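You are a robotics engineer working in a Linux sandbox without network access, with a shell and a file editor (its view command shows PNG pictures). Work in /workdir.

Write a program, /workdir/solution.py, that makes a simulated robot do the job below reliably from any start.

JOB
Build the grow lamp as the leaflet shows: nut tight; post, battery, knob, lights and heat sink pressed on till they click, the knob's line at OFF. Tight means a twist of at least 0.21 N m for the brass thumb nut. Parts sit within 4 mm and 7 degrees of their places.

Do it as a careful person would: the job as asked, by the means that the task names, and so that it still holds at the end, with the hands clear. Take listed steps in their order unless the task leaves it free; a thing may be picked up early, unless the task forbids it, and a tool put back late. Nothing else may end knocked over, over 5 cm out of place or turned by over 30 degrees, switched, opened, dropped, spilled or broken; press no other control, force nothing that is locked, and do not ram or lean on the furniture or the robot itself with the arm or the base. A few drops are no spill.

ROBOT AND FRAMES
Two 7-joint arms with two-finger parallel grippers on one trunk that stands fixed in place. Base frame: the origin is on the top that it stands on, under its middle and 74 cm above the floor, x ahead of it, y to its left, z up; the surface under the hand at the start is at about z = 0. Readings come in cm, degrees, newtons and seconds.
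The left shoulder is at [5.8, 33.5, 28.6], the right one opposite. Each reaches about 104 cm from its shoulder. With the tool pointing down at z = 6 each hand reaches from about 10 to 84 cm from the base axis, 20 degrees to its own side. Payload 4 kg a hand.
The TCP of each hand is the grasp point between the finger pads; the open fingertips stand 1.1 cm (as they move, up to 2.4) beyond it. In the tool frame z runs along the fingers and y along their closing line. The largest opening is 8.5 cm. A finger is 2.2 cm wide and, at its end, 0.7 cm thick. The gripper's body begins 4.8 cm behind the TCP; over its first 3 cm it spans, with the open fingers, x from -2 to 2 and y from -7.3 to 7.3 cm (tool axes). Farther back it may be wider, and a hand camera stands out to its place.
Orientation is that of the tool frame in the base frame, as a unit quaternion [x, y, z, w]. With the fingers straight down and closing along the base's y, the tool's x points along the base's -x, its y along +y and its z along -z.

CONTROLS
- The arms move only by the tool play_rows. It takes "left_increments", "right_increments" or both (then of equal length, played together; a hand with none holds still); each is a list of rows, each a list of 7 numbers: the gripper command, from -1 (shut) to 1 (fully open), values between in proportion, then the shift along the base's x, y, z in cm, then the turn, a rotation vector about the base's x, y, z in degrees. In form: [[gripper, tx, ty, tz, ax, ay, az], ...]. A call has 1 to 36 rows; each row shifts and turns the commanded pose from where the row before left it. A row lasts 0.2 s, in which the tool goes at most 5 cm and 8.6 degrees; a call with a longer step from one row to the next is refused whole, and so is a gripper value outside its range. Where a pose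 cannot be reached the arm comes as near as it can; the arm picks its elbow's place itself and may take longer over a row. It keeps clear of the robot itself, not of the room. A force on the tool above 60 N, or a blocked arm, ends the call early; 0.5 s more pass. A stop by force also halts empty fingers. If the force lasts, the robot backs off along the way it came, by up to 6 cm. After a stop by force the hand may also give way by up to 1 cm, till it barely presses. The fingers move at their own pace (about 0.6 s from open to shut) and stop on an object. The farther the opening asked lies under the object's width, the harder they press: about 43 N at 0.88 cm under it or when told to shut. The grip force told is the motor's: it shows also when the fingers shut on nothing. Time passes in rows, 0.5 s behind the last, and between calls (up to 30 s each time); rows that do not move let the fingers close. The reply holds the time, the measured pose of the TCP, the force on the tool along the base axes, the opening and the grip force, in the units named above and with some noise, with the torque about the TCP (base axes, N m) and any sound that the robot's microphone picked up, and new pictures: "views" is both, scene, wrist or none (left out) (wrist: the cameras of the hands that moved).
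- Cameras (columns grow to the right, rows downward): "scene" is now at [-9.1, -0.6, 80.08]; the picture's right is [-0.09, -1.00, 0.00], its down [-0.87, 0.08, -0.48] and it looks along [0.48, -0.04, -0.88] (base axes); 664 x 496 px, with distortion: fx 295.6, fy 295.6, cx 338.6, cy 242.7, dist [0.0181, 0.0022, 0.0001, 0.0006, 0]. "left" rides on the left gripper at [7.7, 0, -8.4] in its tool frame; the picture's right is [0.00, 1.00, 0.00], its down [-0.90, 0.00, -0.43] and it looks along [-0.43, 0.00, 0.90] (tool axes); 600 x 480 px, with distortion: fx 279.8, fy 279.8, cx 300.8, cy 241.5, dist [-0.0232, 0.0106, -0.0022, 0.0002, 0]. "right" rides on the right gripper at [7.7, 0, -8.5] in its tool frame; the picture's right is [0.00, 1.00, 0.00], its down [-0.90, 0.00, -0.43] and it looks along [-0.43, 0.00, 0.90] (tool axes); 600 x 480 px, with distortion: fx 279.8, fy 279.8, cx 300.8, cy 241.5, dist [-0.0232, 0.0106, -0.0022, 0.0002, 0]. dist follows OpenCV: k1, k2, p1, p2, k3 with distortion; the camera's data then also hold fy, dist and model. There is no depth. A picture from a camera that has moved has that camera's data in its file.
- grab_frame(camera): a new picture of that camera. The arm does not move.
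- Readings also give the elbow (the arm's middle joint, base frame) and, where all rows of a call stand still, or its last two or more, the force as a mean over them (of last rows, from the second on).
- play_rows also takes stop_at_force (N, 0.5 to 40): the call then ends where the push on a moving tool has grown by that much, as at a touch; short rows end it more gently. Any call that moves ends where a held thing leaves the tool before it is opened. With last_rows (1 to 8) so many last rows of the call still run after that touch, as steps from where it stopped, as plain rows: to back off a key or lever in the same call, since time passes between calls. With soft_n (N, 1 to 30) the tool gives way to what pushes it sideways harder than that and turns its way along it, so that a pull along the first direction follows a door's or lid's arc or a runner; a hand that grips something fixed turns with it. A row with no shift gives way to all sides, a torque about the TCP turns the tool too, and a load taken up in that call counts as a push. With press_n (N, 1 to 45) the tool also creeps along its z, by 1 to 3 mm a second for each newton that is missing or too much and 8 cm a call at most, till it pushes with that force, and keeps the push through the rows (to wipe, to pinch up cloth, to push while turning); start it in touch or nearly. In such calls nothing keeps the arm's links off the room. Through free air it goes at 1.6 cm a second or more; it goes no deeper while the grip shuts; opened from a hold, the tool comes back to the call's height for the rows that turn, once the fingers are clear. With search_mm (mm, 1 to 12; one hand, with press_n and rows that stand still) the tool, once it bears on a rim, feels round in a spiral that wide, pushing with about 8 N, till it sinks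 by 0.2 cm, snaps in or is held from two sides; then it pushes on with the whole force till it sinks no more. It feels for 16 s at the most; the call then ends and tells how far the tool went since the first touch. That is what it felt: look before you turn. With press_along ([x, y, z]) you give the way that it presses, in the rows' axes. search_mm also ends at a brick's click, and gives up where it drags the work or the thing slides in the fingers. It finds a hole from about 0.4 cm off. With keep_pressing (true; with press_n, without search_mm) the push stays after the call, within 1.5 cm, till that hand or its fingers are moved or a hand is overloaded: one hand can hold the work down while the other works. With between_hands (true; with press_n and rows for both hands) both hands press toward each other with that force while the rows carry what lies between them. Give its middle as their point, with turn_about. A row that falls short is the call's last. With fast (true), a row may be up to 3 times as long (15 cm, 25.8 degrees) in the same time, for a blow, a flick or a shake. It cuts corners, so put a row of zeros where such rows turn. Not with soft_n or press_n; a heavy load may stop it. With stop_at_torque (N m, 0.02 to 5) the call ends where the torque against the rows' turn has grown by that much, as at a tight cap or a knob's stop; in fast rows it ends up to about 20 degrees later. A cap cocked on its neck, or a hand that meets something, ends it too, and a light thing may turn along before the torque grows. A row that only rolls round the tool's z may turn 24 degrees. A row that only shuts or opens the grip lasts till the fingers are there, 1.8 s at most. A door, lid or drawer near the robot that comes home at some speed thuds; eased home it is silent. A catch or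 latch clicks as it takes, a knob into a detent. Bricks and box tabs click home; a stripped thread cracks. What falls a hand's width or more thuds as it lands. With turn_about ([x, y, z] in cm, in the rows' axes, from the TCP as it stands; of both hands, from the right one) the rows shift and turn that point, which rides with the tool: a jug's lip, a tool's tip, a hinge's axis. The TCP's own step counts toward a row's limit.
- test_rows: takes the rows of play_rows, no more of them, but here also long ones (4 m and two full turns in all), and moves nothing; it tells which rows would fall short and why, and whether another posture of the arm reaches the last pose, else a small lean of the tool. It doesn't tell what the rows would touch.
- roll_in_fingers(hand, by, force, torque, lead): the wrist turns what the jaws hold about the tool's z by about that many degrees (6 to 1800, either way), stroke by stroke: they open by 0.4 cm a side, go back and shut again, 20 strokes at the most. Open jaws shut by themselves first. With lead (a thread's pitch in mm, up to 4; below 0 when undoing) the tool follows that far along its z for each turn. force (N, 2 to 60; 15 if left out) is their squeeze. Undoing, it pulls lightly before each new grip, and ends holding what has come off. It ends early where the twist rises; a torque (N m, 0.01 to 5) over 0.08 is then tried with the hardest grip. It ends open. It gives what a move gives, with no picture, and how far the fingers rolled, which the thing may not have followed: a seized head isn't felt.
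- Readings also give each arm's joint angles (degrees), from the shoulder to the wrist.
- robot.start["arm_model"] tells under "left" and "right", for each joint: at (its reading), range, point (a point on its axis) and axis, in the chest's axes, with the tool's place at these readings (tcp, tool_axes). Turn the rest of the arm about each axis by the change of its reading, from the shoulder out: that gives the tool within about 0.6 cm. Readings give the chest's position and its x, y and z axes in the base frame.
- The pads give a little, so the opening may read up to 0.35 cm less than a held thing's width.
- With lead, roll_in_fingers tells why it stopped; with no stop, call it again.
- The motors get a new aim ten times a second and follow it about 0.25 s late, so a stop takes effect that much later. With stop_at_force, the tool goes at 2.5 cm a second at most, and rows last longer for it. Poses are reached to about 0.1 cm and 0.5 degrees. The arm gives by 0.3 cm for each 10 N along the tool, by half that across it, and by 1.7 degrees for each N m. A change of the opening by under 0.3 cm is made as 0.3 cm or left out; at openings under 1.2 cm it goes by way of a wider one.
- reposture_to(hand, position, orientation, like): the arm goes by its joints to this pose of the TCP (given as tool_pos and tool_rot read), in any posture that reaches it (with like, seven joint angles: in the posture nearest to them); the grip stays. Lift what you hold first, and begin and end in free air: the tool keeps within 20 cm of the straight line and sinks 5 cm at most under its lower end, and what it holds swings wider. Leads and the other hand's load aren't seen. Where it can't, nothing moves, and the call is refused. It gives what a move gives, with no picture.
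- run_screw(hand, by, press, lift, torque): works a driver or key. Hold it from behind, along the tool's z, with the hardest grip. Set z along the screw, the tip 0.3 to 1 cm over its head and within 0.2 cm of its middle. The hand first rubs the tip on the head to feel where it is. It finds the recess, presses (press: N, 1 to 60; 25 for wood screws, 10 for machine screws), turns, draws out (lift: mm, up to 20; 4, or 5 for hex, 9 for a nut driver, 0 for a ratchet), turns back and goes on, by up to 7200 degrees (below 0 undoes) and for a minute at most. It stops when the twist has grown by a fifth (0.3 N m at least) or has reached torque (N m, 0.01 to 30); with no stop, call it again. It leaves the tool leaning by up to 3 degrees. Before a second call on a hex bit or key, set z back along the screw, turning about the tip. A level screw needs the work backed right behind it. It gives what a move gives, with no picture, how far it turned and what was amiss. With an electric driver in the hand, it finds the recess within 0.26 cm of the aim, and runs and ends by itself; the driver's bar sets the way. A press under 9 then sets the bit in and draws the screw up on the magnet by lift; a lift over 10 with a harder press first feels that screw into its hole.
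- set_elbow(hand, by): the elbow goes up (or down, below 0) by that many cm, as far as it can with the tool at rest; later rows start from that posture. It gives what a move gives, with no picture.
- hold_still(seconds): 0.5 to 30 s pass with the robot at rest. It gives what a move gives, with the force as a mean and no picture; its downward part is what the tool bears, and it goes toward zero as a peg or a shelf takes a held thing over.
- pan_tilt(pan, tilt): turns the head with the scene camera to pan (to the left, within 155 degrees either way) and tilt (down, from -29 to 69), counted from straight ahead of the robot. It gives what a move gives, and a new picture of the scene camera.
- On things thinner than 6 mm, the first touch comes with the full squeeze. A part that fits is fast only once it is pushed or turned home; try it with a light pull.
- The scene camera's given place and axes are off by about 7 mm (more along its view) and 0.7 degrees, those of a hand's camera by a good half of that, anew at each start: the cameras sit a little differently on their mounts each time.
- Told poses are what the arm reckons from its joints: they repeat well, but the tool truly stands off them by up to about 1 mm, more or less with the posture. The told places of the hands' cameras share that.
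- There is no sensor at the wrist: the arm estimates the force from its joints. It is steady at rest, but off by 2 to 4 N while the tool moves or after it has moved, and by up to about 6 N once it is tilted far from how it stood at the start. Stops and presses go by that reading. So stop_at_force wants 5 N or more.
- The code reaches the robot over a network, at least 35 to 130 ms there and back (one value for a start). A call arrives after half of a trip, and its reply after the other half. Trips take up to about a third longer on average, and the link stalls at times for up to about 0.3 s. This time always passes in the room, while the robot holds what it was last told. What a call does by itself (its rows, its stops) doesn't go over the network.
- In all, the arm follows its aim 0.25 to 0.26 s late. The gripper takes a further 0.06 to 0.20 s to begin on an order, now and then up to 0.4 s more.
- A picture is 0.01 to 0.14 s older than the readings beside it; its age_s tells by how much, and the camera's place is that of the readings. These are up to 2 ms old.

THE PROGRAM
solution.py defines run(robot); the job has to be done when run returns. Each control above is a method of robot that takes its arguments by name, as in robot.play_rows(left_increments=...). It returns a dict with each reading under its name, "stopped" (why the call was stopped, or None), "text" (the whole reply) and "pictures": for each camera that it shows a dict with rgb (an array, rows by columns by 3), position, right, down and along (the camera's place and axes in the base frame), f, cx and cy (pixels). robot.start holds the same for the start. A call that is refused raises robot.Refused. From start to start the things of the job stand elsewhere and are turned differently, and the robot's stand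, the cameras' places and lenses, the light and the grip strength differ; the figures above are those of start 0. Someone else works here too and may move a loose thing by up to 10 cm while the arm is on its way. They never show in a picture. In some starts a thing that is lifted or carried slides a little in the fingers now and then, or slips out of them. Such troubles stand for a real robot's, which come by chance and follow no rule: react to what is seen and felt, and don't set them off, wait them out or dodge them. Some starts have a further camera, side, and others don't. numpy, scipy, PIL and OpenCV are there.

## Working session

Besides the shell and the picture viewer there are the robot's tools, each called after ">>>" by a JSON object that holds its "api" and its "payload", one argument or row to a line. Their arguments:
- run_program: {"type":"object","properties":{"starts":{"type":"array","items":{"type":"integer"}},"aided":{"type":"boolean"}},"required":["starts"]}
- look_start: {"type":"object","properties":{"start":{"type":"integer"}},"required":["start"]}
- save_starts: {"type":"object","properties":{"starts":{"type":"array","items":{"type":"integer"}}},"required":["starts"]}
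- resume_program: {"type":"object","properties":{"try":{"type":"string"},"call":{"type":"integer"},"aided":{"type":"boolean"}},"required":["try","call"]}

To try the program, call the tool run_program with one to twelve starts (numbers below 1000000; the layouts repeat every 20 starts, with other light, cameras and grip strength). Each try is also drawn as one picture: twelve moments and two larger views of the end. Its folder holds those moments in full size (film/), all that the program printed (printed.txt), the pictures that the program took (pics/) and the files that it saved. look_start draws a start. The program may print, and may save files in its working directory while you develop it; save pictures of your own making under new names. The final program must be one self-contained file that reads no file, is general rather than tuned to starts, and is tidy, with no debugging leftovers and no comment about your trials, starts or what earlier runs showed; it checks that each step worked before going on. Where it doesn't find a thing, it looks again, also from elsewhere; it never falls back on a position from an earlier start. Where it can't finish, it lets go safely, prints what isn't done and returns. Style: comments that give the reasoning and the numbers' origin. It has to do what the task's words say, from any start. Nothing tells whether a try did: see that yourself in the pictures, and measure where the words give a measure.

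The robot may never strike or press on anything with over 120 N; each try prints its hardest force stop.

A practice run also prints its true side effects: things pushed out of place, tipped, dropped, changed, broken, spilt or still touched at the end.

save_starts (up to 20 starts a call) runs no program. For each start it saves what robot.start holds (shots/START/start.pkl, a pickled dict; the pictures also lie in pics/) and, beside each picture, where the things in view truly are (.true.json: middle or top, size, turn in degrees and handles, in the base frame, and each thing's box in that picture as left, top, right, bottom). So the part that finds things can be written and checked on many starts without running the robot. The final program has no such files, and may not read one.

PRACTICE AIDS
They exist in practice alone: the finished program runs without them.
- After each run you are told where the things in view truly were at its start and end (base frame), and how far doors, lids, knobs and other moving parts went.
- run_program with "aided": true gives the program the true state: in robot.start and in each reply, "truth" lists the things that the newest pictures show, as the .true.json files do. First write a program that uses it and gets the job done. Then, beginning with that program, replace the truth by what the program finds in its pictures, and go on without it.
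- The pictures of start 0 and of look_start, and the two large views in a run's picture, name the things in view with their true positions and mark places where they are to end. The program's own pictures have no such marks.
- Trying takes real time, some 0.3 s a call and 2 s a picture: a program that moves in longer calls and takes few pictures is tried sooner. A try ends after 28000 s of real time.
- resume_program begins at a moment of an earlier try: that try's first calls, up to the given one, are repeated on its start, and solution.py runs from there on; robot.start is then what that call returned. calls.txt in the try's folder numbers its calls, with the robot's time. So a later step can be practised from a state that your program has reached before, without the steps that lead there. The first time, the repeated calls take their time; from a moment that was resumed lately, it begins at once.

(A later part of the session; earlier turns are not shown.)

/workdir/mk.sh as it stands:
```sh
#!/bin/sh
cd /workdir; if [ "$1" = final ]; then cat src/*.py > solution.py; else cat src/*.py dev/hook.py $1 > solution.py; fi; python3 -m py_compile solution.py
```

```bash
cd /workdir; cat src/60_scene* src/70_plan*
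```

```text
# ---------------------------------------------------------------- the table and what is on it

TABLE = Body(Shape().prism((40, 0), (200, 200), -10, 0, edges=''), np.eye(4))
TRUNK = Body(Shape().prism(O, 7, 0, 70, edges='').prism((6, 33), 6, 0, 36, edges='')
             .prism((6, -33), 6, 0, 36, edges=''), np.eye(4))
MIDDLE = np.array([32.0, -4.0, 0.0])        # of the table's part between the arms
CORNER = (22, -74)      # where the window behind the table meets the wall on its right, from the leaflet


def nearby(a, b, room, way=None):
    """Whether two bodies' bounding spheres come within room, or would along a way."""
    d = middle_of(b) - middle_of(a)
    if way is not None:
        d = d - max(d @ way, 0) * way
    return np.linalg.norm(d) < a.shape.radius + b.shape.radius + room


def skin_near(a, b, room, way=None):
    """The points of a's skin that may matter to b, in b's frame."""
    if a is TABLE:
        return np.zeros((0, 3))
    P = apply(inverse(b.pose) @ a.pose, a.shape.skin)
    d = P - b.shape.middle
    if way is not None:
        d = np.cross(d, way @ b.pose[:3, :3])
    return P[(d * d).sum(1) < (b.shape.radius + room) ** 2]


def crowding(mover, obstacles):
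    """A cost that grows as the mover nears things, infinite where it would touch."""
    cost = 0.0
    for other in obstacles:
        if nearby(mover, other, 1.5):
            for a, b in ((mover, other), (other, mover)):
                P = skin_near(a, b, 1.5)
                gaps = b.shape.gaps(P).min(1, initial=9)
                if gaps.min() < 0.06:
                    return np.inf
                cost += 0.5 * np.exp(-(gaps if b is other else gaps.min()) / 0.4).sum()
    return cost


def way_clear(mover, obstacles, way, margin):
    """How far the mover must go that way to be past all things by the margin."""
    need = 0.0
    for other in obstacles:
        if nearby(mover, other, 2 * margin, way):
            for a, b, w in ((mover, other, way), (other, mover, -way)):
                P = skin_near(a, b, 2 * margin, w)
                need = max(need, b.shape.way_out(P, w @ b.pose[:3, :3], margin).max(initial=0))
    return need


class Scene:
    """Where each thing was last seen, and which parts are on the lamp."""

    def __init__(self):
        self.things, self.built = {}, []
        self.corner = np.array([82, -np.inf])

    def others(self, *names):
        return [body for name, body in self.things.items() if name not in names]

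    def put(self, name, body):
        """Notes a thing's place.  What is built onto it goes along with it."""
        self.things[name] = body
        for part in self.built:
            if STEP_OF[part].on == name:
                self.put(part, Body(KINDS[part].shape, self.seat(STEP_OF[part])))

    def floor(self, points):
        """The height of the table, the tray or the foot under each point."""
        heights = np.zeros(len(points))
        for name, half, top in (('yellow tray', (12.2, 14.2), TRAY_FLOOR), ('grey tray', (12.2, 14.2), TRAY_FLOOR),
                                ('foot', (11.5, 7), DECK)):
            if name in self.things:
                heights[(np.abs(apply(inverse(self.things[name].pose), points)[:, :2]) < half).all(1)] = top
        return heights

    def tops(self, name, points, margin=0.0):
        """The points, lifted onto each other part that is over them or within the margin of that."""
        lifted = [np.zeros((0, 3))]
        for other, body in self.things.items():
            if other in STEP_OF and other != name:
                P = points[np.hypot(*(points - middle_of(body))[:, :2].T) < body.shape.radius + margin]
                rise = body.shape.way_out(apply(inverse(body.pose), P), body.pose[2, :3], margin) - margin
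                lifted.append((P + np.outer(rise, Z))[rise > 0])
        return np.vstack(lifted)

    def ground(self, name, centre, reach, fallen=False):
        """Gives the places where a thing may rest within reach of the centre, by their step.
        One that fell may also be on another part, and a long one may stand out over it."""
        def places(step):
            P = np.mgrid[-reach:reach:step, -reach:reach:step, 0:1].reshape(3, -1).T
            P = P[np.hypot(P[:, 0], P[:, 1]) <= reach] + [centre[0], centre[1], 0]
            # Drip tubes lie along the wall, and look much like a lying post.
            P = P[(P[:, 0] > 2) & (P[:, 0] < self.corner[0] - 10) & (P[:, 1] > self.corner[1] + 16)]
            if name not in STEP_OF:
                return P
            P[:, 2] = self.floor(P)
            if fallen:
                P = np.vstack([P, self.tops(name, P, 0.6 * max(KINDS[name].shape.radius - 2, 0))])
            for other, body in self.things.items():
                q = apply(inverse(body.pose), P)
                if other == 'leaflet':          # its pictures of the parts must not be taken for them
                    P = P[(q[:, 1] < 0) | (np.abs(q[:, 0]) > 21 + q[:, 1])]
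                elif other in STEP_OF and other != name:
                    taken = np.linalg.norm(q - body.shape.middle, axis=1) < body.shape.radius + 1
                    taken[taken] = body.shape.gaps(q[taken] + 0.5 * body.pose[2, :3]).min(0) < 0.3
                    P = P[~taken]
            return P
        return places

    def rested(self, name):
        """A thing where it was last seen, but at the height and tilt that its support
        gives it, as a camera tells these worst."""
        body = self.things[name]
        if name not in STEP_OF:
            return on_table(body)
        if name in self.built or self.seated(name, 0.4):
            seat = self.seat(STEP_OF[name])
            if name == 'head' and 'nut' not in self.built:
                seat = seat @ frame(0.05 * Z, turn(DROOP * Y))
            R = turn_onto(body.pose[:3, 2], seat[:3, 2]) @ body.pose[:3, :3]
            return Body(body.shape, frame((*body.pose[:2, 3], seat[2, 3]), R))
        body = squared(body, Z)
        under = middle_of(body)[None] * [1, 1, 0]
        gap = min(lowest(body) - np.r_[self.floor(under), self.tops(name, under)[:, 2]], key=abs)
        return Body(body.shape, shifted(body.pose, -gap * (abs(gap) < 0.45) * Z))

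    def seat(self, step):
        """The pose in which a part is to end."""
        carrier = self.things[step.on].pose
        yaw = heading((carrier if step.on == 'head' else self.things['foot'].pose)[:3, 0])
        height = {'foot': 0, 'post': DECK, 'head': DECK + STEP_OF['head'].seat[2]}[step.on]
        # The stud and the collar on it stay plumb, however the head may hang.
        above = apply(carrier, (0, 0, step.seat[2] if step.on == 'post' else 1.0 * (step.on == 'head')))
        return frame((*above[:2], height), turn(yaw * Z)) @ frame(step.seat)

    def misfit(self, name):
        """How far a part is from its seat: sideways, upward, in tilt and in heading."""
        step, T = STEP_OF[name], self.things[name].pose
        d = offset(self.seat(step), T)
        return math.hypot(d[0], d[1]), d[2], angle_between(T[:3, 2], Z), wrap(d[5], step.period) if step.period else 0

    def seated(self, name, height):
        """Whether a part stands in its seat, proud of it by no more than height."""
        if STEP_OF[name].on not in ['foot'] + self.built:
            return False
        aside, up, tilt, _ = self.misfit(name)
        return aside < 0.45 and up < height and tilt < 7


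# ---------------------------------------------------------------- planning

OVERHEAD = 24.0         # shut fingertips clear the finished lamp (18 high) by over 3 cm
STANDOFF = 4.0          # the hand waits this far back from a part to look at it
SHIFT = 4.0             # a part moved this far from its neighbour has room for a finger
STEEPEST = 62           # at a greater slant the hand's body meets the table
LEANS = (0, 10, -10, 20, -20, 30, -30, 45, -45, 60, -60, 75, -75, 90, -90, 105, -105, 120, -120, 135, -135,
         150, -150, 165, -165, 180)


@dataclass(eq=False)
class Plan:
    arm: Arm
    step: Step
    hold: Hold
    grasp: np.ndarray       # the tool in the part's frame
    opening: float
    goal: np.ndarray        # the pose in which the part is to be let go
    cost: float


def hand_at(T, width):
    return Body(gripper(round(min(width, OPEN), 1), True), T)


def backed(T, by):
    return shifted(T, -by * T[:3, 2])


def slant(T):
    return angle_between(T[:3, 2], -Z)


def pose_cost(arm, T, widths, obstacles):
    """What it costs to bring the hand to a pose along its z and to work the fingers there."""
    if slant(T) > STEEPEST:
        return np.inf
    cost = max(arm.strain(T), arm.strain(backed(T, STANDOFF)), arm.strain(shifted(T, 5 * Z)))
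    cost += slant(T) / 20 + max(slant(T) - 48, 0) / 10
    for width in widths:
        if cost < np.inf:
            cost += crowding(hand_at(T, width), obstacles) / len(widths)
    if cost < np.inf and way_clear(hand_at(T, max(widths)), obstacles, -T[:3, 2], 0) > 0:
        return np.inf
    return cost


def grasp_pose(hold, yaw, lean, depth, side):
    """The tool in the part's frame, with the fingertips depth past the band's middle
    and side beside it."""
    R = aim(yaw, lean)
    return frame(hold.middle + (depth - fingertip(hold.width)) * R[:, 2] + side * R[:, 0], R)


def bites(hold, lean):
    """The depths and side shifts at which the pads may take a band, each with a cost for
    the share of it that isn't well inside them.  A leaning finger has a low corner, which
    the shift brings over a flat part."""
    half, (slope, _, rise) = (hold.high - hold.low) / 2, aim(0, lean)[2]
    band = np.linspace(-half, half, 9)
    for depth in np.arange(half * abs(rise) + 0.6 * abs(slope), -0.25, -max(0.15, half / 5)):
        for side in (0, 0.3, -0.3, 0.6, -0.6) if 0.4 < abs(slope) < 0.9 else (0,):
            inside = np.minimum(1.1 - np.abs(band * slope - side), depth - band * rise)
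            if inside.max() > 0.3:          # with less, the fingertips ride over it
                yield depth, side, 2.6 * np.clip(1 - inside / 0.3, 0, 1).mean() + abs(side) / 2


def plan_move(arms, step, part, goals, obstacles, failed=(), leans=LEANS):
    """The best way to take a part and bring it to one of the goals, or None if no arm can
    do it in one grip.  Grips like the failed ones (an arm and a tool's pose each) count as worse."""
    styles, spins = [], step.spins
    starts = [part.pose @ spin for spin in spins]
    for hold, lean in itertools.product(step.holds, leans):
        for yaw in hold.yaws:
            turned = frame(R=aim(yaw, lean))
            ends = [min(poses, key=lambda T: slant(T @ turned)) for poses in (starts, goals)]
            here, there = (slant(T @ turned) for T in ends)
            for depth, side, cost in bites(hold, lean) if max(here, there) < STEEPEST else ():
                grasp = grasp_pose(hold, yaw, lean, depth, side)
                if all(lowest(hand_at(T @ grasp, hold.width)) > lowest(Body(part.shape, T)) + 0.06 for T in ends):
                    styles.append((hold.cost + cost + (here + there) / 20, hold.cost + cost, there, hold, grasp))
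    best = Plan(None, step, None, None, 0, None, np.inf)
    for least, cost, there, hold, grasp in sorted(styles, key=lambda style: style[0]):
        if least + 0.7 > best.cost:         # the floor's nearness alone costs about that
            break
        if crowding(hand_at(grasp, hold.width + 0.7), [Body(part.shape, np.eye(4))]) == np.inf:
            continue
        for arm in arms:
            taking, spin, room = np.inf, None, None
            for turned, (gap, tight) in itertools.product(spins, ((1.8, 0), (0.9, 0.5))):
                T = part.pose @ turned @ grasp
                total = cost + tight + sum(1.5 for other, P in failed if other is arm and not apart(P, T, 3, 40))
                if total + slant(T) / 20 < min(taking, best.cost - there / 20):
                    total += pose_cost(arm, T, (hold.width, hold.width + gap), obstacles)
                    if total < taking:
                        taking, spin, room = total, turned, gap
            for goal in goals:
                if taking + slant(goal @ grasp) / 20 + 0.2 < best.cost:
                    total = taking + pose_cost(arm, goal @ grasp, (hold.width, hold.width + 1.2), obstacles)
                    if total < best.cost:
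                        best = Plan(arm, step, hold, spin @ grasp, hold.width + room, goal @ inverse(spin), total)
    return best if best.arm else None


def open_to_grip(arms, step, pose, obstacles):
    """Whether a part standing on its edge can be taken from its top side, at half a slant."""
    for hold in step.holds:
        T = min((pose @ grasp_pose(hold, hold.yaws[0], lean, -0.2, 0) for lean in (45, -45)), key=slant)
        if any(pose_cost(arm, P, (hold.width + 1.2,), obstacles) < 4.2
               for arm in arms for P in (T, T @ frame(R=turn(180 * Z)))):
            return True
    return False


def plan_poke(arms, point, obstacles, way=0 * X, beside=()):
    """An arm, and a pose that sets the lowest edge of its shut fingertips on the point, with
    room to go the way from there.  What they come down beside is no obstacle after that."""
    best = (np.inf, None, None)
    stages = [(0, obstacles + list(beside))] + [(0.5, obstacles), (1, obstacles)] * bool(way.any())
    for lean in LEANS[:9]:
        for (rank, arm), yaw in itertools.product(enumerate(arms), range(0, 360, 20)):
            R = aim(yaw, lean)
            T = frame(point - fingertip(0) * R[:, 2] - np.sign(R[2, 0].round(3)) * -0.9 * R[:, 0], R)
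            cost = rank + abs(arm.twist(T) - arm.twist(arm.order)) / 300
            for share, about in stages:
                cost += pose_cost(arm, shifted(T, share * way), (0,), about) / len(stages) if cost < best[0] else np.inf
            best = min(best, (cost, arm, T), key=lambda option: option[0])
        if best[0] < 2 + abs(lean) / 20:
            break
    return best[1:]


def plan_shift(arms, part, obstacles, tried):
    """How shut fingertips may best bring a part into the open, by a way unlike those that were tried:
    an arm, its pose, the way, and whether they push.  They do where there is room behind the
    part; else they draw it by its top, on which they may slip."""
    middle, floor = middle_of(part), lowest(part)
    top = middle + part.shape.way_out(part.shape.middle[None], part.pose[2, :3]) * Z
    about = np.vstack([apply(other.pose, other.shape.skin) for other in obstacles if nearby(part, other, 8)])
    about = about[(about[:, 2] > floor + 0.3) & (np.linalg.norm(about - top, axis=1) < part.shape.radius + 8)]

    def gaps(way):
        return np.array([part.shape.gaps(apply(inverse(part.pose), about - share * way)).min(0)
                         for share in (0.25, 0.5, 0.75, 1)])

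    def repeats(way):
        return sum(angle_between(way, other) < 40 for other in tried)

    def hindrance(way):
        return (1 + np.exp(-gaps(way)).sum()) * 3 ** repeats(way) + abs(top[0] + way[0] - MIDDLE[0]) / 5

    ways = sorted((turn(yaw * Z) @ (SHIFT * X) for yaw in range(0, 360, 20)), key=hindrance)
    for way in ways:
        if gaps(way).min(initial=0) > -0.2 and repeats(way) < 2:
            behind = ((middle - apply(part.pose, part.shape.corners)) @ unit(way)).max() + 1.3
            point = np.r_[middle[:2], floor + 0.3] - behind * unit(way)
            arm, T = plan_poke(arms, point, obstacles, 1.1 * way, [part])
            if arm:
                return arm, T, 1.1 * way, True
    for way in ways:
        arm, T = plan_poke(arms, top + 0.1 * way, obstacles, way)
        if arm:
            return arm, T, way, False
    raise Lost('no finger reaches it')


def movers(arm, T):
    """The hand at a pose, and what it holds."""
    return [hand_at(T, max(arm.width, arm.opening))] + ([Body(arm.held.shape, T @ arm.held.pose)] if arm.held else [])


def in_the_open(arm, T, obstacles):
    """The first pose back from T at which the lamp's head isn't in the way up."""
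    roofs = [body for body in obstacles if lowest(body) > 10]
    poses = (backed(T, by) for by in range(0, 24, 2))
    return next((P for P in poses if not any(way_clear(mover, roofs, Z, 0.7) for mover in movers(arm, P))), T)


def plan_route(arm, T, obstacles, walls):
    """Poses to T: straight up, over the obstacles and round the walls, and straight
    down.  A part is carried low, and round tall things rather than over them."""
    best = (np.inf, None)
    for bulge, straighten in ((0, 0), (6, 0), (-6, 0), (12, 0), (-12, 0), (0, 1)):
        poses = arm.swing(arm.order, T, bulge, straighten)
        lifts = [max(way_clear(mover, obstacles, Z, 1.3 if arm.held else 2.0) for mover in movers(arm, P)) for P in poses]
        # The arm follows a quarter of a second late and cuts corners: so it rises two
        # poses early, sinks as many late, and waits a row at either end.
        heights = np.array([P[2, 3] for P in poses])
        tops = np.where(np.array(lifts) > 0, heights + lifts, 0)
        lifts = np.maximum(maximum_filter(tops, 5, mode='nearest') - heights, 0)
        poses = [shifted(P, lift * Z) for P, lift in zip(poses, lifts)]
        beyond = sum(arm.leeway(P) < -1 or crowding(movers(arm, P)[0], walls) == np.inf for P in poses)
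        cost = lifts.mean() + abs(bulge) / 6 + 3 * straighten + 10 * beyond
        best = min(best, (cost, poses[:1] + poses + poses[-1:]), key=lambda option: option[0])
        if not beyond and (lifts.max() < 4 or not arm.held):
            break
    return best[1] + [T]


def plan_view(arm, target, twist, height=OVERHEAD):
    """A pose at that height from which the camera has the target in the clear half
    of its picture, with the last joint near twist; and its cost."""
    options = []
    for lean in (0, 10, 20, 30, -10, -20):
        R = aim(heading(target - arm.shoulder) + arm.sign * (twist - 180), lean)
        ray, eye = R @ arm.mount[:3, :3] @ (0, -0.2, 1), R @ arm.mount[:3, 3]
        T = frame(target + ray * (height + eye[2] - target[2]) / ray[2] - eye, R)
        options.append((arm.strain(T) + abs(lean) / 40, T))
    return min(options, key=lambda option: option[0])
```

```bash
cd /workdir; cat src/50_arm* ; cat dev/t35.py dev/t36.py dev/seg.sh dev/sum.sh
```

```text
# ---------------------------------------------------------------- the arms

UPPER_ARM, FOREARM, HAND = 42.1, 31.45, 30.95       # link lengths in arm_model
NEAREST, FARTHEST = 25.5, 72.0      # wrist from shoulder, a little inside the elbow's range
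ARMS_APART = 12.5       # between the arms' axes; the robot stops them at about 11
ARM_GIRTH = 8.0         # the links' radius, and 3 cm to spare
OPEN = 8.5
GIVE = 0.05                         # cm by which a pressing arm's order leads it, per newton


class Setback(Exception):
    """A step went wrong in a way that another look and try may mend."""


class Lost(Setback):
    """A dead end: a thing is not to be found, lies where no finger reaches, or can't be put down."""


def yaw_and_lean(R):
    """A tool orientation as a yaw followed by a lean (a level rotation vector)."""
    lean = unit(np.cross(R[:, 2], Z)) * angle_between(-R[:, 2], Z)
    return heading((turn(-lean) @ R @ DOWN)[:, 0]), lean


def apart(A, B, cm, degrees):
    d = offset(A, B)
    return bool(np.linalg.norm(d[:3]) > cm or np.linalg.norm(d[3:]) > degrees)


class Arm:
    """One arm with its hand and camera."""

    def __init__(self, robot, side):
        self.robot, self.side, self.reply = robot, side, robot.start
        self.sign = 1 if side == 'right' else -1        # the arms are mirror images
        self.shoulder = np.array([6.0, -33.0 * self.sign, robot.start['chest position'][2]])
        self.told_mount = inverse(self.pose) @ told_camera(robot.start['pictures'][side])
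        self.mounts_read = 0
        self.correction = np.eye(4)     # the true camera in the frame of the told one
        self.gains = np.ones(3, np.float32)     # for its red, green and blue
        self.order = self.pose          # the commanded pose, to which the rows add
        self.opening = OPEN
        self.held, self.held_width = None, 0.0      # the body in the fingers
        self.clicks = 0
        self.trail = []                 # the way by which it came to its last stop
        self.rest = frame([38, -57 * self.sign, 27], aim(-150 * self.sign))     # beyond the trays
        self.neighbour = self.bones(self.rest) * [1, -1, 1]     # the other arm, at its rest
        self.corner = np.array([np.inf, -np.inf])       # of window and wall, once it is known

    @property
    def pose(self):
        R = Rotation.from_quat(self.reply[self.side + '_tool_rot']).as_matrix()
        return frame(self.reply[self.side + '_tool_pos'], R)

    @property
    def width(self):
        return self.reply[self.side + '_width']

    @property
    def upward_force(self):
        return self.reply[self.side + '_contact_force'][2]

    @property
    def joints(self):
        return np.array(self.reply[self.side + '_joint angles'])

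    @property
    def mount(self):
        return self.told_mount @ self.correction

    def polar(self, T):
        """Bearing, level distance and height of the wrist, from the shoulder."""
        d = T[:3, 3] - HAND * T[:3, 2] - self.shoulder
        return heading(d), math.hypot(d[0], d[1]), d[2]

    def twist(self, T):
        """About where the last joint stands at a pose; it ends at 175 either way."""
        return wrap(180 + self.sign * (yaw_and_lean(T[:3, :3])[0] - self.polar(T)[0]))

    def posture(self, T):
        """The joint angles of a pose with the elbow straight up."""
        bearing, out, up = self.polar(T)
        span = np.clip(math.hypot(out, up), 12, UPPER_ARM + FOREARM - 0.01)
        bend = math.acos((span ** 2 - UPPER_ARM ** 2 - FOREARM ** 2) / (2 * UPPER_ARM * FOREARM))
        dip = math.atan2(out, up) - math.asin(FOREARM * math.sin(bend) / span)
        M = (turn(bearing * Z) @ turn(math.degrees(dip + bend) * Y)).T @ T[:3, :3]
        roll = heading(M[:, 2])
        M = turn(-roll * Z) @ M
        return np.array([self.sign * bearing, math.degrees(dip), 0, math.degrees(bend), -self.sign * roll,
                         heading(M[[2, 0], 2]), wrap(180 - self.sign * heading(M[1, [1, 0]]))])

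    def bones(self, T):
        """Points along the arm's axis at a pose, from the shoulder to the gripper's body."""
        bearing, dip = self.posture(T)[:2] * [self.sign, 1]
        elbow = self.shoulder + turn(bearing * Z) @ turn(dip * Y) @ (UPPER_ARM * Z)
        joints = np.array([self.shoulder, elbow, apply(T, -HAND * Z), apply(T, -10 * Z)])
        return np.linspace(joints[:-1], joints[1:], 8).reshape(-1, 3)

    def leeway(self, T):
        """How far a pose is inside the arm's reach, and clear of the other arm and the room.
        The tool must not lean out past the forearm's line either: there the wrist turns
        over, after which the arm can hold the tool upright only with its elbow hanging."""
        span, bones = math.hypot(*self.polar(T)[1:]), self.bones(T)
        return min(span - NEAREST, FARTHEST - span, cdist(bones, self.neighbour).min() - ARMS_APART,
                   ((self.corner - bones[:, :2]) * [1, -1]).min() - ARM_GIRTH, (90 - abs(self.posture(T)[4])) / 7)

    def strain(self, T):
        """What a pose costs: nothing in the middle of the joints' ranges, more near
        their ends or with the upper arm plumb, infinite out of reach."""
        _, out, up = self.polar(T)
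        if not NEAREST <= math.hypot(out, up) <= FARTHEST or out < 12:
            return np.inf
        q, leeway = self.posture(T), self.leeway(T)
        twist = max(abs(self.twist(T)), abs(q[6]))
        if twist > 150 or abs(q[5]) > 108 or leeway < 0:
            return np.inf
        return (max(0, twist - 120) / 60 + max(0, 8 - q[1]) / 10 + max(0, 3.5 - leeway) / 5
                + max(0, 20 - abs(q[5])) / 20)

    def swing(self, A, B, bulge, straighten):
        """Poses from A to B along which the wrist circles the shoulder and the last joint
        keeps off its ends.  Midway the path bulges forward, and the tool may straighten up."""
        ends = []
        for T in (A, B):
            bearing, out, up = self.polar(T)
            yaw = bearing + self.sign * (self.twist(T) - 180)
            ends.append(np.r_[bearing, out, up, yaw, yaw_and_lean(T[:3, :3])[1]])
        change = np.abs(ends[1] - ends[0])
        steps = max((np.linalg.norm(B[:3, 3] - A[:3, 3]) + 2 * abs(bulge)) / 2.5,
                    (change[3] + np.linalg.norm(change[4:])) / 8, 18 * straighten)
        poses = []
        for share in np.linspace(0, 1, int(steps) + 2):
            bearing, out, up, yaw, *lean = ends[0] + share * (ends[1] - ends[0])
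            midway = math.sqrt(4 * share * (1 - share))
            wrist = self.shoulder + turn(bearing * Z) @ [out, 0, up] + bulge * midway * X
            R = turn(np.multiply(lean, 1 - straighten * midway ** 2)) @ aim(yaw)
            poses.append(frame(wrist + HAND * turn(lean) @ -Z, R))
        return poses

    def row(self, step=np.zeros(6)):
        return [self.opening / 4.25 - 1, *map(float, step)]

    def take(self, reply):
        self.reply = reply
        self.clicks += any(line.startswith('heard') and 'snap' in line
                           for line in reply['text'].splitlines())
        return reply

    def play(self, rows, **options):
        return self.take(self.robot.play_rows(**{self.side + '_increments': rows}, **options))

    def move(self, path, step=4.5, **options):
        """Follows the poses.  Gives False if it was stopped or fell short."""
        rows, ends = [], []
        for A, B in zip([self.order] + path, path):
            d = offset(A, B)
            n = int(max(np.linalg.norm(d[:3]) / step, np.linalg.norm(d[3:]) / 8.4)) + 1
            rows += [self.row(d / n)] * n
            ends += [nudged(A, d * (i + 1) / n) for i in range(n)]
        for i in range(0, len(rows), 36):
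            stopped = self.play(rows[i:i + 36], **options)['stopped']
            goal = ends[i:i + 36][-1]
            if stopped or apart(goal, self.pose, 1.0, 4):
                self.order = self.pose
                self.trail = ends[:np.argmin([np.linalg.norm(offset(T, self.pose)) for T in ends])]
                return False
            # The arm ends some 0.3 mm off its order, anew each time; an offset that
            # lasts means that the order was misjudged, as it is after a press.
            self.order = nudged(goal, offset(goal, self.pose) * (1 if apart(goal, self.pose, 0.17, 1) else 0.25))
        return True

    def fingers(self, opening):
        self.opening = min(opening, OPEN)
        self.play([self.row()])

    def press(self, force, rows=7, **options):
        """Pushes straight down with that force, and stays pushing."""
        stopped = self.play([self.row()] * rows, press_n=float(force), press_along=[0, 0, -1], **options)['stopped']
        felt = 0 if stopped else np.clip(self.upward_force, 0, force)
        self.order = shifted(self.pose, -GIVE * felt * Z)

    def yield_to_sides(self):
        """Takes off the sideways load that a search may leave."""
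        if np.hypot(*self.reply[self.side + '_contact_force'][:2]) > 6:
            self.press(10, soft_n=4)

    def shove(self, by):
        """Orders the pressing tool that much deeper."""
        self.order = shifted(self.order, -by * Z)
        if self.play([self.row(np.r_[-by * Z, 0, 0, 0])])['stopped']:
            self.order = self.pose

    def repose(self):
        """Puts the elbow back up, with the tool ending where it is."""
        self.take(self.robot.reposture_to(
            hand=self.side, position=self.order[:3, 3].tolist(), like=self.posture(self.order).tolist(),
            orientation=Rotation.from_matrix(self.order[:3, :3]).as_quat().tolist()))

    def look(self):
        """A picture at rest.  The camera's place on the hand is averaged over all of
        them, as each reading of the tool is off by some 0.3 mm."""
        self.play([self.row()], views='wrist')
        view = View(self, self.reply)
        self.mounts_read += 1
        reading = inverse(self.pose) @ view.told
        self.told_mount = nudged(self.told_mount, offset(self.told_mount, reading) / self.mounts_read)
        return view
"""where dropped parts came to rest"""
from t7 import *
import re
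out=[]
for d in sorted(sum((glob.glob(f'/workdir/runs/{a}_*/log.pkl') for a in sys.argv[1:]),[])):
    run=d.split('/')[-2]; L=pickle.load(open(d,'rb')); txt=open(d[:-3]+'txt').read()
    for m in re.finditer(r'\[(\d+) \d+\] PRINT ([a-z ]+): it slipped',txt):
        n,name=int(m[1]),m[2]; s=re.search(r'\[(\d+) \d+\] search '+name,txt[m.end():])
        if not s: continue
        k=int(s[1]); tr={}; fresh=0
        for i,(mm,kk,r) in enumerate(L[:k+1]):
            for x in r.get('truth') or []:
                tr[x['name']]=x
                if x['name']==NAMES[name]: fresh=i
        t=tr[NAMES[name]]; q=apply(inverse(true_pose('foot',tr)),t['centre']); ds=np.linalg.norm(np.array(t['centre'][:2])-tr[NAMES['saucer']]['centre'][:2])
        where='SAUCER' if ds<3 and name!='saucer' else 'foot' if abs(q[0])<11.5 and abs(q[1])<7 else ''
        print(run.replace('_start',':'),k,name,t['centre'],t['tilt'],where,'' if fresh>n+2 else 'UNSEEN','' if f'] INJECTED again {name}' in txt[max(0,m.start()-250):m.start()] else 'nat',end=' ; ')
        if fresh>n+2: out.append((run,k,name))
pickle.dump(out,open('/tmp/drops.pkl','wb')); print(len(out))
"""far search over all logged drops: rank of the true place, score, tilt"""
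from t7 import *
D=pickle.load(open('/tmp/drops.pkl','rb'))
def scene_at(run,n,name):
    R=Run(run); tr=R.truth(n); rb=Rb(); rb.start=R.L[0][2]; b=Builder.__new__(Builder); b.arms=[Arm(rb,s) for s in ('right','left')]; b.scene=sc=Scene(); b.failed=[]; b.parked=set(); b.detours=0
    for k in NAMES:
        if NAMES[k] in tr and k!=name: sc.things[k]=Body(KINDS[k].shape,true_pose(k,tr))
    for kn in (sc,*b.arms): kn.corner=sc.things['leaflet'].pose[:2,3]+CORNER
    for st in STEPS:
        if st.part==name: break
        sc.built.append(st.part)
    return R,b,st,tr[NAMES[name]]
if __name__=='__main__':
  for i in range(int(sys.argv[1]),len(D),int(sys.argv[2])) if sys.argv[1]!='s' else map(int,sys.argv[2:]):
    run,n,name=D[i]; t0=time.time(); R,b,st,t=scene_at(run,n,name); c=np.array(t['centre'])
    if c[2]<0: continue
    views=[R.view(k) for k in sorted(k for k in R.files if k<=n)[-3:]]
    F=b.guesses(name,views,c+[3,2,0],22,fallen=True); places=[]; hit=None; other=0
    for f in F:
        m=middle_of(f)
        if all(np.linalg.norm(m-p)>3 for p in places):
            places.append(m)
            if np.linalg.norm(m-c)<1.5: hit=hit or (len(places),f)
            else: other=max(other,f.score)
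    if hit:
        f=hit[1]; tl=angle_between(f.pose[:3,2],Z); dt=min(abs(tl-t['tilt']),abs(180-tl-t['tilt']) if name=='spacer' else 999)
        ok=hit[0]==1 and dt<8 and np.linalg.norm(middle_of(f)-c)<.5 and f.score>.55
        print(i,'ok' if ok else 'BAD',name,f"r{hit[0]} s{f.score:.2f}/{other:.2f} t{tl:.0f}/{t['tilt']} d{np.linalg.norm(middle_of(f)-c):.1f} {time.time()-t0:.0f}s",flush=True)
        pickle.dump(f.pose,open(f'/tmp/drop_{i}.pkl','wb'))
    else: print(i,'MISS',run,n,name,c,t['tilt'],f'{other:.2f}',flush=True)
#!/bin/sh
# dev/seg.sh run from to : log lines between call numbers, compact
awk -v a=$2 -v b=$3 '{n=substr($1,2)+0} n>=a&&n<=b' /workdir/runs/$1/log.txt | grep -v -E "${4:-PRINT}" | sed -E "s/ +/ /g; s/^\[([0-9]+) [0-9]+\]/\1/; s/play //; s/\{'press_n': ([0-9]+)\}/p\1/; s/\{'press_n': ([0-9]+), 'search_mm': [0-9.]+\} the \w+ tool went since the first touch:/SEARCH/; s/stopped in row [0-9]+ \(\w+ hand\)://; s/; the commanded pose is now the measured one//; s/, / /g; s/follow //; s/\[ /[/g; s/ \]/]/g" | cut -c1-${5:-190}
#!/bin/sh
# troubles of each run of a batch
for d in /workdir/runs/$1*; do echo "# $(basename $d) $(grep -c DONE $d/log.txt) $(tail -1 $d/log.txt | cut -c1-70)"; grep -E "SETBACK|again|FAIL|DETOUR|MOVE ENDED|search_mm|Error" $d/log.txt | sed -E 's/ +/ /g' | cut -c1-${3:-150} | head -${2:-8}; done
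```

```bash
cd /workdir
cp -r src src_ctx13a; sh dev/seg.sh 047_start208 52 80 'XXXX' 200; python3 -c "
import pickle; pickle.dump([('047_start211',285,'heat sink')],open('/workdir/dev/resume.pkl','wb'))"; sed -n 283,289p runs/047_start211/calls.txt | cut -c1-150; ./mk.sh dev/resume.py
```

```text
52 held [41.11 37.75 2.41] y0.8 t0.0 s0.79 tool [0.05 0.03 0.99] T[41.1 37.8 2.4] y-89 t0
54 held [35.52 -0.89 4.72] y-137.0 t12.0 s0.88 tool [0.15 0.25 0.81] T[35.6 -0.8 4.7] y139 t12
54 foot 1 ok [37.78 1.08 2.27] y-108.2 t0.0 s0.83 T[37.8 1.2 2.3] y-108 t0
56 held [39.23 -1.04 3.65] y-137.8 t0.4 s0.88 tool [0.15 0.25 0.81] T[39.3 -1.0 3.6] y139 t0
56 foot 2 ok [37.77 1.11 2.29] y-108.2 t0.1 s0.70 T[37.8 1.2 2.3] y-108 t0
56 lined [39.28 -0.79 3.05]
58 l {'press_n': 12.3} [39.33 -0.86 4.06] F [0.1 2.8 13.7] w 7.52
59 l {'press_n': 12.0 'search_mm': 3} the left tool went since the first touch: [0.66 0.11 -0.2] [39.99 -0.74 3.84] F [-6.4 0.3 6.7] w 7.52
60 l {'press_n': 10.0} [39.98 -0.74 3.85] F [-2.5 1.1 10.4] w 7.52
61 l {'press_n': 10.0} [39.98 -0.74 3.85] F [-2.5 1.0 10.3] w 7.52
64 held [35.81 -0.75 3.88] y-137.6 t0.1 s0.88 tool [0.16 0.25 0.82] T[35.9 -0.7 3.9] y139 t0
64 foot 1 ok [37.8 1.11 2.23] y-108.1 t0.4 s0.76 T[37.8 1.2 2.3] y-108 t0
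66 held [39.23 -0.97 3.63] y-138.1 t0.2 s0.88 tool [0.16 0.25 0.81] T[39.3 -0.9 3.6] y139 t0
66 foot 2 ok [37.8 1.11 2.25] y-108.1 t0.1 s0.68 T[37.8 1.2 2.3] y-108 t0
66 lined [39.31 -0.78 3.05]
68 l {'press_n': 11.7} [39.27 -0.82 4.03] F [-0.6 1.6 10.1] w 7.52
69 l {'press_n': 12.0 'search_mm': 3} the left tool went since the first touch: [-0.45 -0.06 -0.36] |  the force on the tool passed its limit at 60 N (the readings are from after the stop) [38.78 -0.8
70 l {'press_n': 10.0} [38.81 -0.9 3.61] F [0.6 3.7 9.7] w 7.52
71 !! SETBACK in insert it does not go in
71 PRINT saucer: it does not go in
73 held [26.01 4.91 3.58] y-84.6 t12.0 s0.87 tool [0.18 0.25 0.84] T[26.0 5.0 3.6] y-169 t12
75 l {'press_n': 6.0} [26.03 5.33 2.5] F [-0.1 1.6 4.3] w 7.52
76 l {'press_n': 6.0} [26.03 5.32 2.49] F [-0.3 1.9 6.6] w 7.52
78 == PLAN saucer right direct cost 1.0 slant 0 open 9.6
283 828.1 s play_rows
284 830.1 s play_rows
285 831.8 s play_rows
286 834.6 s play_rows
287 835.4 s play_rows
288 839.3 s play_rows
289 840.0 s play_rows
```

```bash
cd /workdir; sh dev/seg.sh 047_start208 40 56 'XXXX' 200; sh dev/seg.sh 047_start208 78 100 'XXXX' 200; grep -n "STEPS = " -B32 -A28 src/25_kit.py
```

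```text
44 foot 2 ok [37.77 1.14 2.16] y-108.0 t0.2 s0.72 T[37.8 1.2 2.3] y-108 t0
44 calib right 0.72 [0.17 0.14 0.61 -0.16 -0.11 0.44]
44 == PLAN saucer left direct cost 0.9 slant 0 open 9.6
47 saucer 1 ok [41.05 37.81 1.39] y0.8 t0.0 s0.84 T[41.0 37.9 1.4] y-89 t0
49 saucer 1 ok [41.03 37.81 1.43] y0.8 t0.0 s0.87 T[41.0 37.9 1.4] y-89 t0
49 saucer 2 ok [41.04 37.81 1.43] y0.8 t0.1 s0.85 T[41.0 37.9 1.4] y-89 t0
52 held [41.11 37.75 2.41] y0.8 t0.0 s0.79 tool [0.05 0.03 0.99] T[41.1 37.8 2.4] y-89 t0
54 held [35.52 -0.89 4.72] y-137.0 t12.0 s0.88 tool [0.15 0.25 0.81] T[35.6 -0.8 4.7] y139 t12
54 foot 1 ok [37.78 1.08 2.27] y-108.2 t0.0 s0.83 T[37.8 1.2 2.3] y-108 t0
56 held [39.23 -1.04 3.65] y-137.8 t0.4 s0.88 tool [0.15 0.25 0.81] T[39.3 -1.0 3.6] y139 t0
56 foot 2 ok [37.77 1.11 2.29] y-108.2 t0.1 s0.70 T[37.8 1.2 2.3] y-108 t0
56 lined [39.28 -0.79 3.05]
78 == PLAN saucer right direct cost 1.0 slant 0 open 9.6
81 saucer 1 ok [25.89 4.92 1.02] y-85.1 t0.1 s0.96 T[26.0 5.0 1.0] y-167 t0
83 saucer 1 ok [25.9 4.93 1.02] y-84.5 t0.1 s0.91 T[26.0 5.0 1.0] y-167 t0
83 saucer 2 ok [25.89 4.92 1.03] y-84.3 t0.1 s0.93 T[26.0 5.0 1.0] y-167 t0
86 held [25.87 4.93 2.03] y-84.2 t0.1 s0.88 tool [-0.05 -0.02 1.14] T[26.0 5.0 2.0] y-167 t0
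88 held [42.44 -2.04 4.62] y178.1 t0.2 s0.88 tool [-0.06 -0.03 1.15] T[42.5 -2.0 4.6] y96 t0
88 foot 1 ok [37.86 1.13 2.21] y-107.7 t0.3 s0.76 T[38.0 1.2 2.3] y-108 t0
90 held [39.24 -0.92 3.58] y178.2 t0.3 s0.89 tool [-0.07 -0.03 1.16] T[39.3 -0.9 3.6] y96 t0
90 foot 2 ok [37.87 1.13 2.24] y-107.8 t0.2 s0.73 T[38.0 1.2 2.3] y-108 t0
90 lined [39.36 -0.86 3.36]
92 r {'press_n': 8.0} [39.45 -0.77 3.35] F [-3.7 -2.6 8.9] w 7.76
93 r {'press_n': 8.0} [39.45 -0.77 3.35] F [-1.1 -1.7 7.5] w 7.76
96 foot 1 ok [37.86 1.14 2.2] y-108.0 t0.4 s0.68 T[38.0 1.2 2.3] y-108 t0
96 saucer 1 ok [39.35 -0.86 2.22] y178.4 t0.1 s0.98 T[39.4 -0.8 2.2] y96 t0
96 misfit [0.07 0.02 0.06 0.]
96 DONE saucer T[39.4 -0.8 2.2] y96 t0 cpu 66 mb 404
96 == PLAN battery right direct cost 0.7 slant 0 open 4.6
98 battery 1 ok [26.04 26.18 1.75] y90.3 t0.1 s0.89 T[26.1 26.2 1.8] y-89 t0
100 battery 1 ok [26.02 26.2 1.72] y90.4 t0.0 s0.89 T[26.1 26.2 1.8] y-89 t0
100 battery 2 ok [26.03 26.18 1.7] y90.4 t0.0 s0.90 T[26.1 26.2 1.8] y-89 t0
188-    yaws: tuple = (0,)      # of the tool about the part's z, besides those that symmetry gives
189-    x: float = 0.0
190-    cost: float = 0.0
191-
192-    @property
193-    def middle(self):
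194-        return np.array([self.x, 0, (self.low + self.high) / 2])
195-
196-
197-@dataclass(eq=False)
198-class Step:
199-    """One step of the leaflet."""
200-    part: str
201-    on: str             # what carries it
202-    seat: tuple         # where its origin ends, in that thing's frame
203-    entry: float        # how far above that it first meets anything,
204-    lodged: float       # below what height it has found its way in,
205-    proud: float        # and at what height it rests under a light push
206-    holds: tuple
207-    period: int = 0     # it may be seated at any multiple of this turn; 0 at any turn
208-    clicks: bool = True
209-
210-    @property
211-    def spins(self):
212-        return [frame(R=turn(angle * Z)) for angle in range(0, 360, self.period or 15)]
213-
214-    @property
215-    def unmarked(self):
216-        """The step for a part that is only moved about, when the knob's line is no matter."""
217-        return replace(self, period=0, holds=[replace(self.holds[0], yaws=(0,))]) if self.part == 'knob' else self
218-
219-
220:STEPS = (
221-    Step('saucer', 'foot', (*RING, DECK), 0.5, 0.22, 0, (Hold(7.8, 0.7, 2.0),), clicks=False),
222-    Step('battery', 'foot', (*BAY, DECK), 0.8, 0.35, 0.1, (Hold(2.8, 1.1, 2.8), Hold(5.0, 1.1, 2.8, (90,), cost=0.5)), 180),
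223-    Step('knob', 'foot', (*PIN, DECK), 1.0, 0.55, 0.2, (Hold(2.8, 0.35, 1.6, tuple(range(0, 360, 15))),), 360),
224-    Step('post', 'foot', (*SOCKET, DECK), 3.4, 0.7, 0.15, (Hold(1.2, 12.6, 14.35), Hold(1.8, 8.5, 11.0, cost=2)), 90),
225-    Step('head', 'post', (0, 0, 12.5), 4.1, 1.2, 0,
226-         (Hold(2.7, 0.35, 2.0, (0, 180)), Hold(4.8, 0.2, 1.38, (0, 180), 7.4, 1.5)), 360, clicks=False),
227-    Step('spacer', 'head', (0, 0, 2.0), 2.1, 1.4, 0, (Hold(2.2, 0.15, 0.8),), clicks=False),
228-    Step('nut', 'head', (0, 0, 2.8), 1.3, 1.08, 0.8, (Hold(3.0, 0.4, 1.4),), clicks=False),
229-    *(Step(colour + ' light', 'head', (x, 0, HEAD_TOP - 1.0), 1.0, 0.82, 0.4, (Hold(2.6, 1.15, 2.2),))
230-      for colour, x in HOLES.items()),
231-    Step('heat sink', 'head', (10, 0, HEAD_TOP), 1.15, 0.45, 0.15, (Hold(4.7, 0.5, 2.4),), 180),
232-)
233-STEP_OF = {step.part: step for step in STEPS}
234-DROOP = 2.5         # degrees by which the head hangs on the post till the nut is tight
```

>>> {"api": "resume_program", "payload": {
  "try": "047_start211",
  "call": 285,
  "aided": true
}}

```text
start 211: the program ran to its end; ended at 1028 s after 50 calls; force stops 1, the hardest at 98 N; side effects: none; picture: runs/048_start211/film.png
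truly, at the start (base frame, cm): lamp foot middle [25.4, -5.6, 2.3], turned -162.0 degrees; clay saucer middle [35.4, 31.4, 1.4], turned -87.0 degrees; white lamp head middle [37.5, -30.9, 1.4], turned -90.0 degrees; black spacer middle [20.4, 32.2, 0.8], turned -87.0 degrees; green battery middle [21.0, 19.2, 1.8], turned -87.0 degrees; timer knob middle [26.6, 32.0, 1.3], turned -87.0 degrees; square lamp post middle [30.9, 21.2, 8.7], turned -87.0 degrees; brass thumb nut middle [20.7, 26.2, 1.1], turned -87.0 degrees; red plug-in light middle [21.5, -24.5, 1.5], turned -90.0 degrees; blue plug-in light middle [23.2, -32.9, 1.5], turned 18.0 degrees; white plug-in light middle [23.8, -48.5, 1.1], turned 124.0 degrees; black heat sink middle [29.6, -32.4, 1.6], turned 81.0 degrees; grow lamp leaflet middle [55.5, -2.0, 13.3], turned -90.0 degrees; yellow lamp tray middle [28.7, 26.6, 1.7], turned -87.0 degrees; grey lamp tray middle [30.0, -31.0, 0.7], turned -90.0 degrees
truly, at the end (base frame, cm): lamp foot middle [25.4, -5.6, 2.3], turned -162.0 degrees; clay saucer middle [24.7, -8.0, 2.2], turned -80.0 degrees; white lamp head middle [27.2, -7.6, 14.7], turned -162.0 degrees; black spacer middle [34.4, -5.4, 16.1], turned -176.0 degrees; green battery middle [31.2, 0.7, 2.6], turned -162.0 degrees; timer knob middle [16.1, -4.3, 2.1], turned -162.0 degrees; square lamp post middle [34.3, -5.3, 9.5], turned -72.0 degrees; brass thumb nut middle [34.3, -5.3, 17.2], turned -127.0 degrees; red plug-in light middle [28.4, -7.2, 15.2], turned -175.0 degrees; blue plug-in light middle [24.8, -8.4, 15.2], turned -102.0 degrees; white plug-in light middle [21.2, -9.5, 15.2], turned -156.0 degrees; black heat sink middle [22.0, -10.4, 3.3], turned -28.0 degrees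; tube plug middle [49.3, -62.0, 0.7], turned 90.0 degrees; tube plug middle [49.3, -63.9, 0.7], turned 90.0 degrees; tube plug middle [49.3, -65.8, 0.7], turned 90.0 degrees; tube plug middle [49.3, -67.7, 0.7], turned 90.0 degrees
Not done the heat sink could not be put on
```

```bash
cd /workdir; ls runs | tail -3; sh dev/seg.sh 048_start211 0 100 'XXXX' 220 | head -90
```

```text
047_start98
047_start99
048_start211
0 RESUME 047_start211 285 heat sink 0.06741657386774047
6 search heat sink 3 [29.61 -9.31 2.21] y17.6 t0.1 s0.42 | [20.96 -5.45 3.46] y173.8 t90.0 s0.37 T[22.6 -7.7 4.4] y-26 t0
36 search heat sink 14 [22.35 -7.83 3.56] y-28.1 t14.5 s0.65 | [22.71 -7.71 5.1] y-28.3 t11.6 s0.50 T[22.6 -7.7 4.4] y-26 t0
36 == NOGRIP heat sink
36 == DRAG again left [21.41 -8.6 6.6] slant 45 [0.69 -3.94 0.]
37 l {}  the force on the tool passed its limit at 98 N (the readings are from after the stop) [17.72 -9.89 17.37] F [-1.5 2.2 3.1] w 0.0
37 MOVE ENDED [18.42 -9.68 9.78] [17.72 -9.89 17.37] [106.7 41.8 10.1 91. 34.8 75.1 -135.9]
38 !! SETBACK in route the arm did not get there
38 PRINT heat sink: the arm did not get there
38 == NOGRIP heat sink
38 == DRAG again left [21.14 -8.55 6.6] slant 45 [-2. -3.46 0.]
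41 l {}  the force on the tool changed by as much as was asked; the commanded pose now lies on the row's line as far along as the tool got [20.35 -8.86 8.01] F [1.8 2.5 -0.2] w 0.0
41 MOVE ENDED [21.14 -8.55 7.] [20.35 -8.86 8.01] [97.8 49.7 0.9 96.2 43.2 65.9 -146.7]
42 l {'press_n': 8.0} [20.33 -8.94 7.97] F [-0.2 4.4 8.4] w 0.0
50 search heat sink 3 [22. -10.51 3.11] y-28.5 t9.2 s0.69 | [21.95 -10.59 3.28] y-29.0 t35.4 s0.58 T[22.0 -10.4 3.3] y-28 t26
50 again heat sink T[22.0 -10.4 3.3] y-28 t26 cpu 109 mb 418
50 == NOGRIP heat sink
50 !! SETBACK in plan_shift no finger reaches it
50 PRINT heat sink: no finger reaches it
50 == NOGRIP heat sink
50 !! SETBACK in plan_shift no finger reaches it
50 PRINT heat sink: no finger reaches it
50 PRINT Not done the heat sink could not be put on
```

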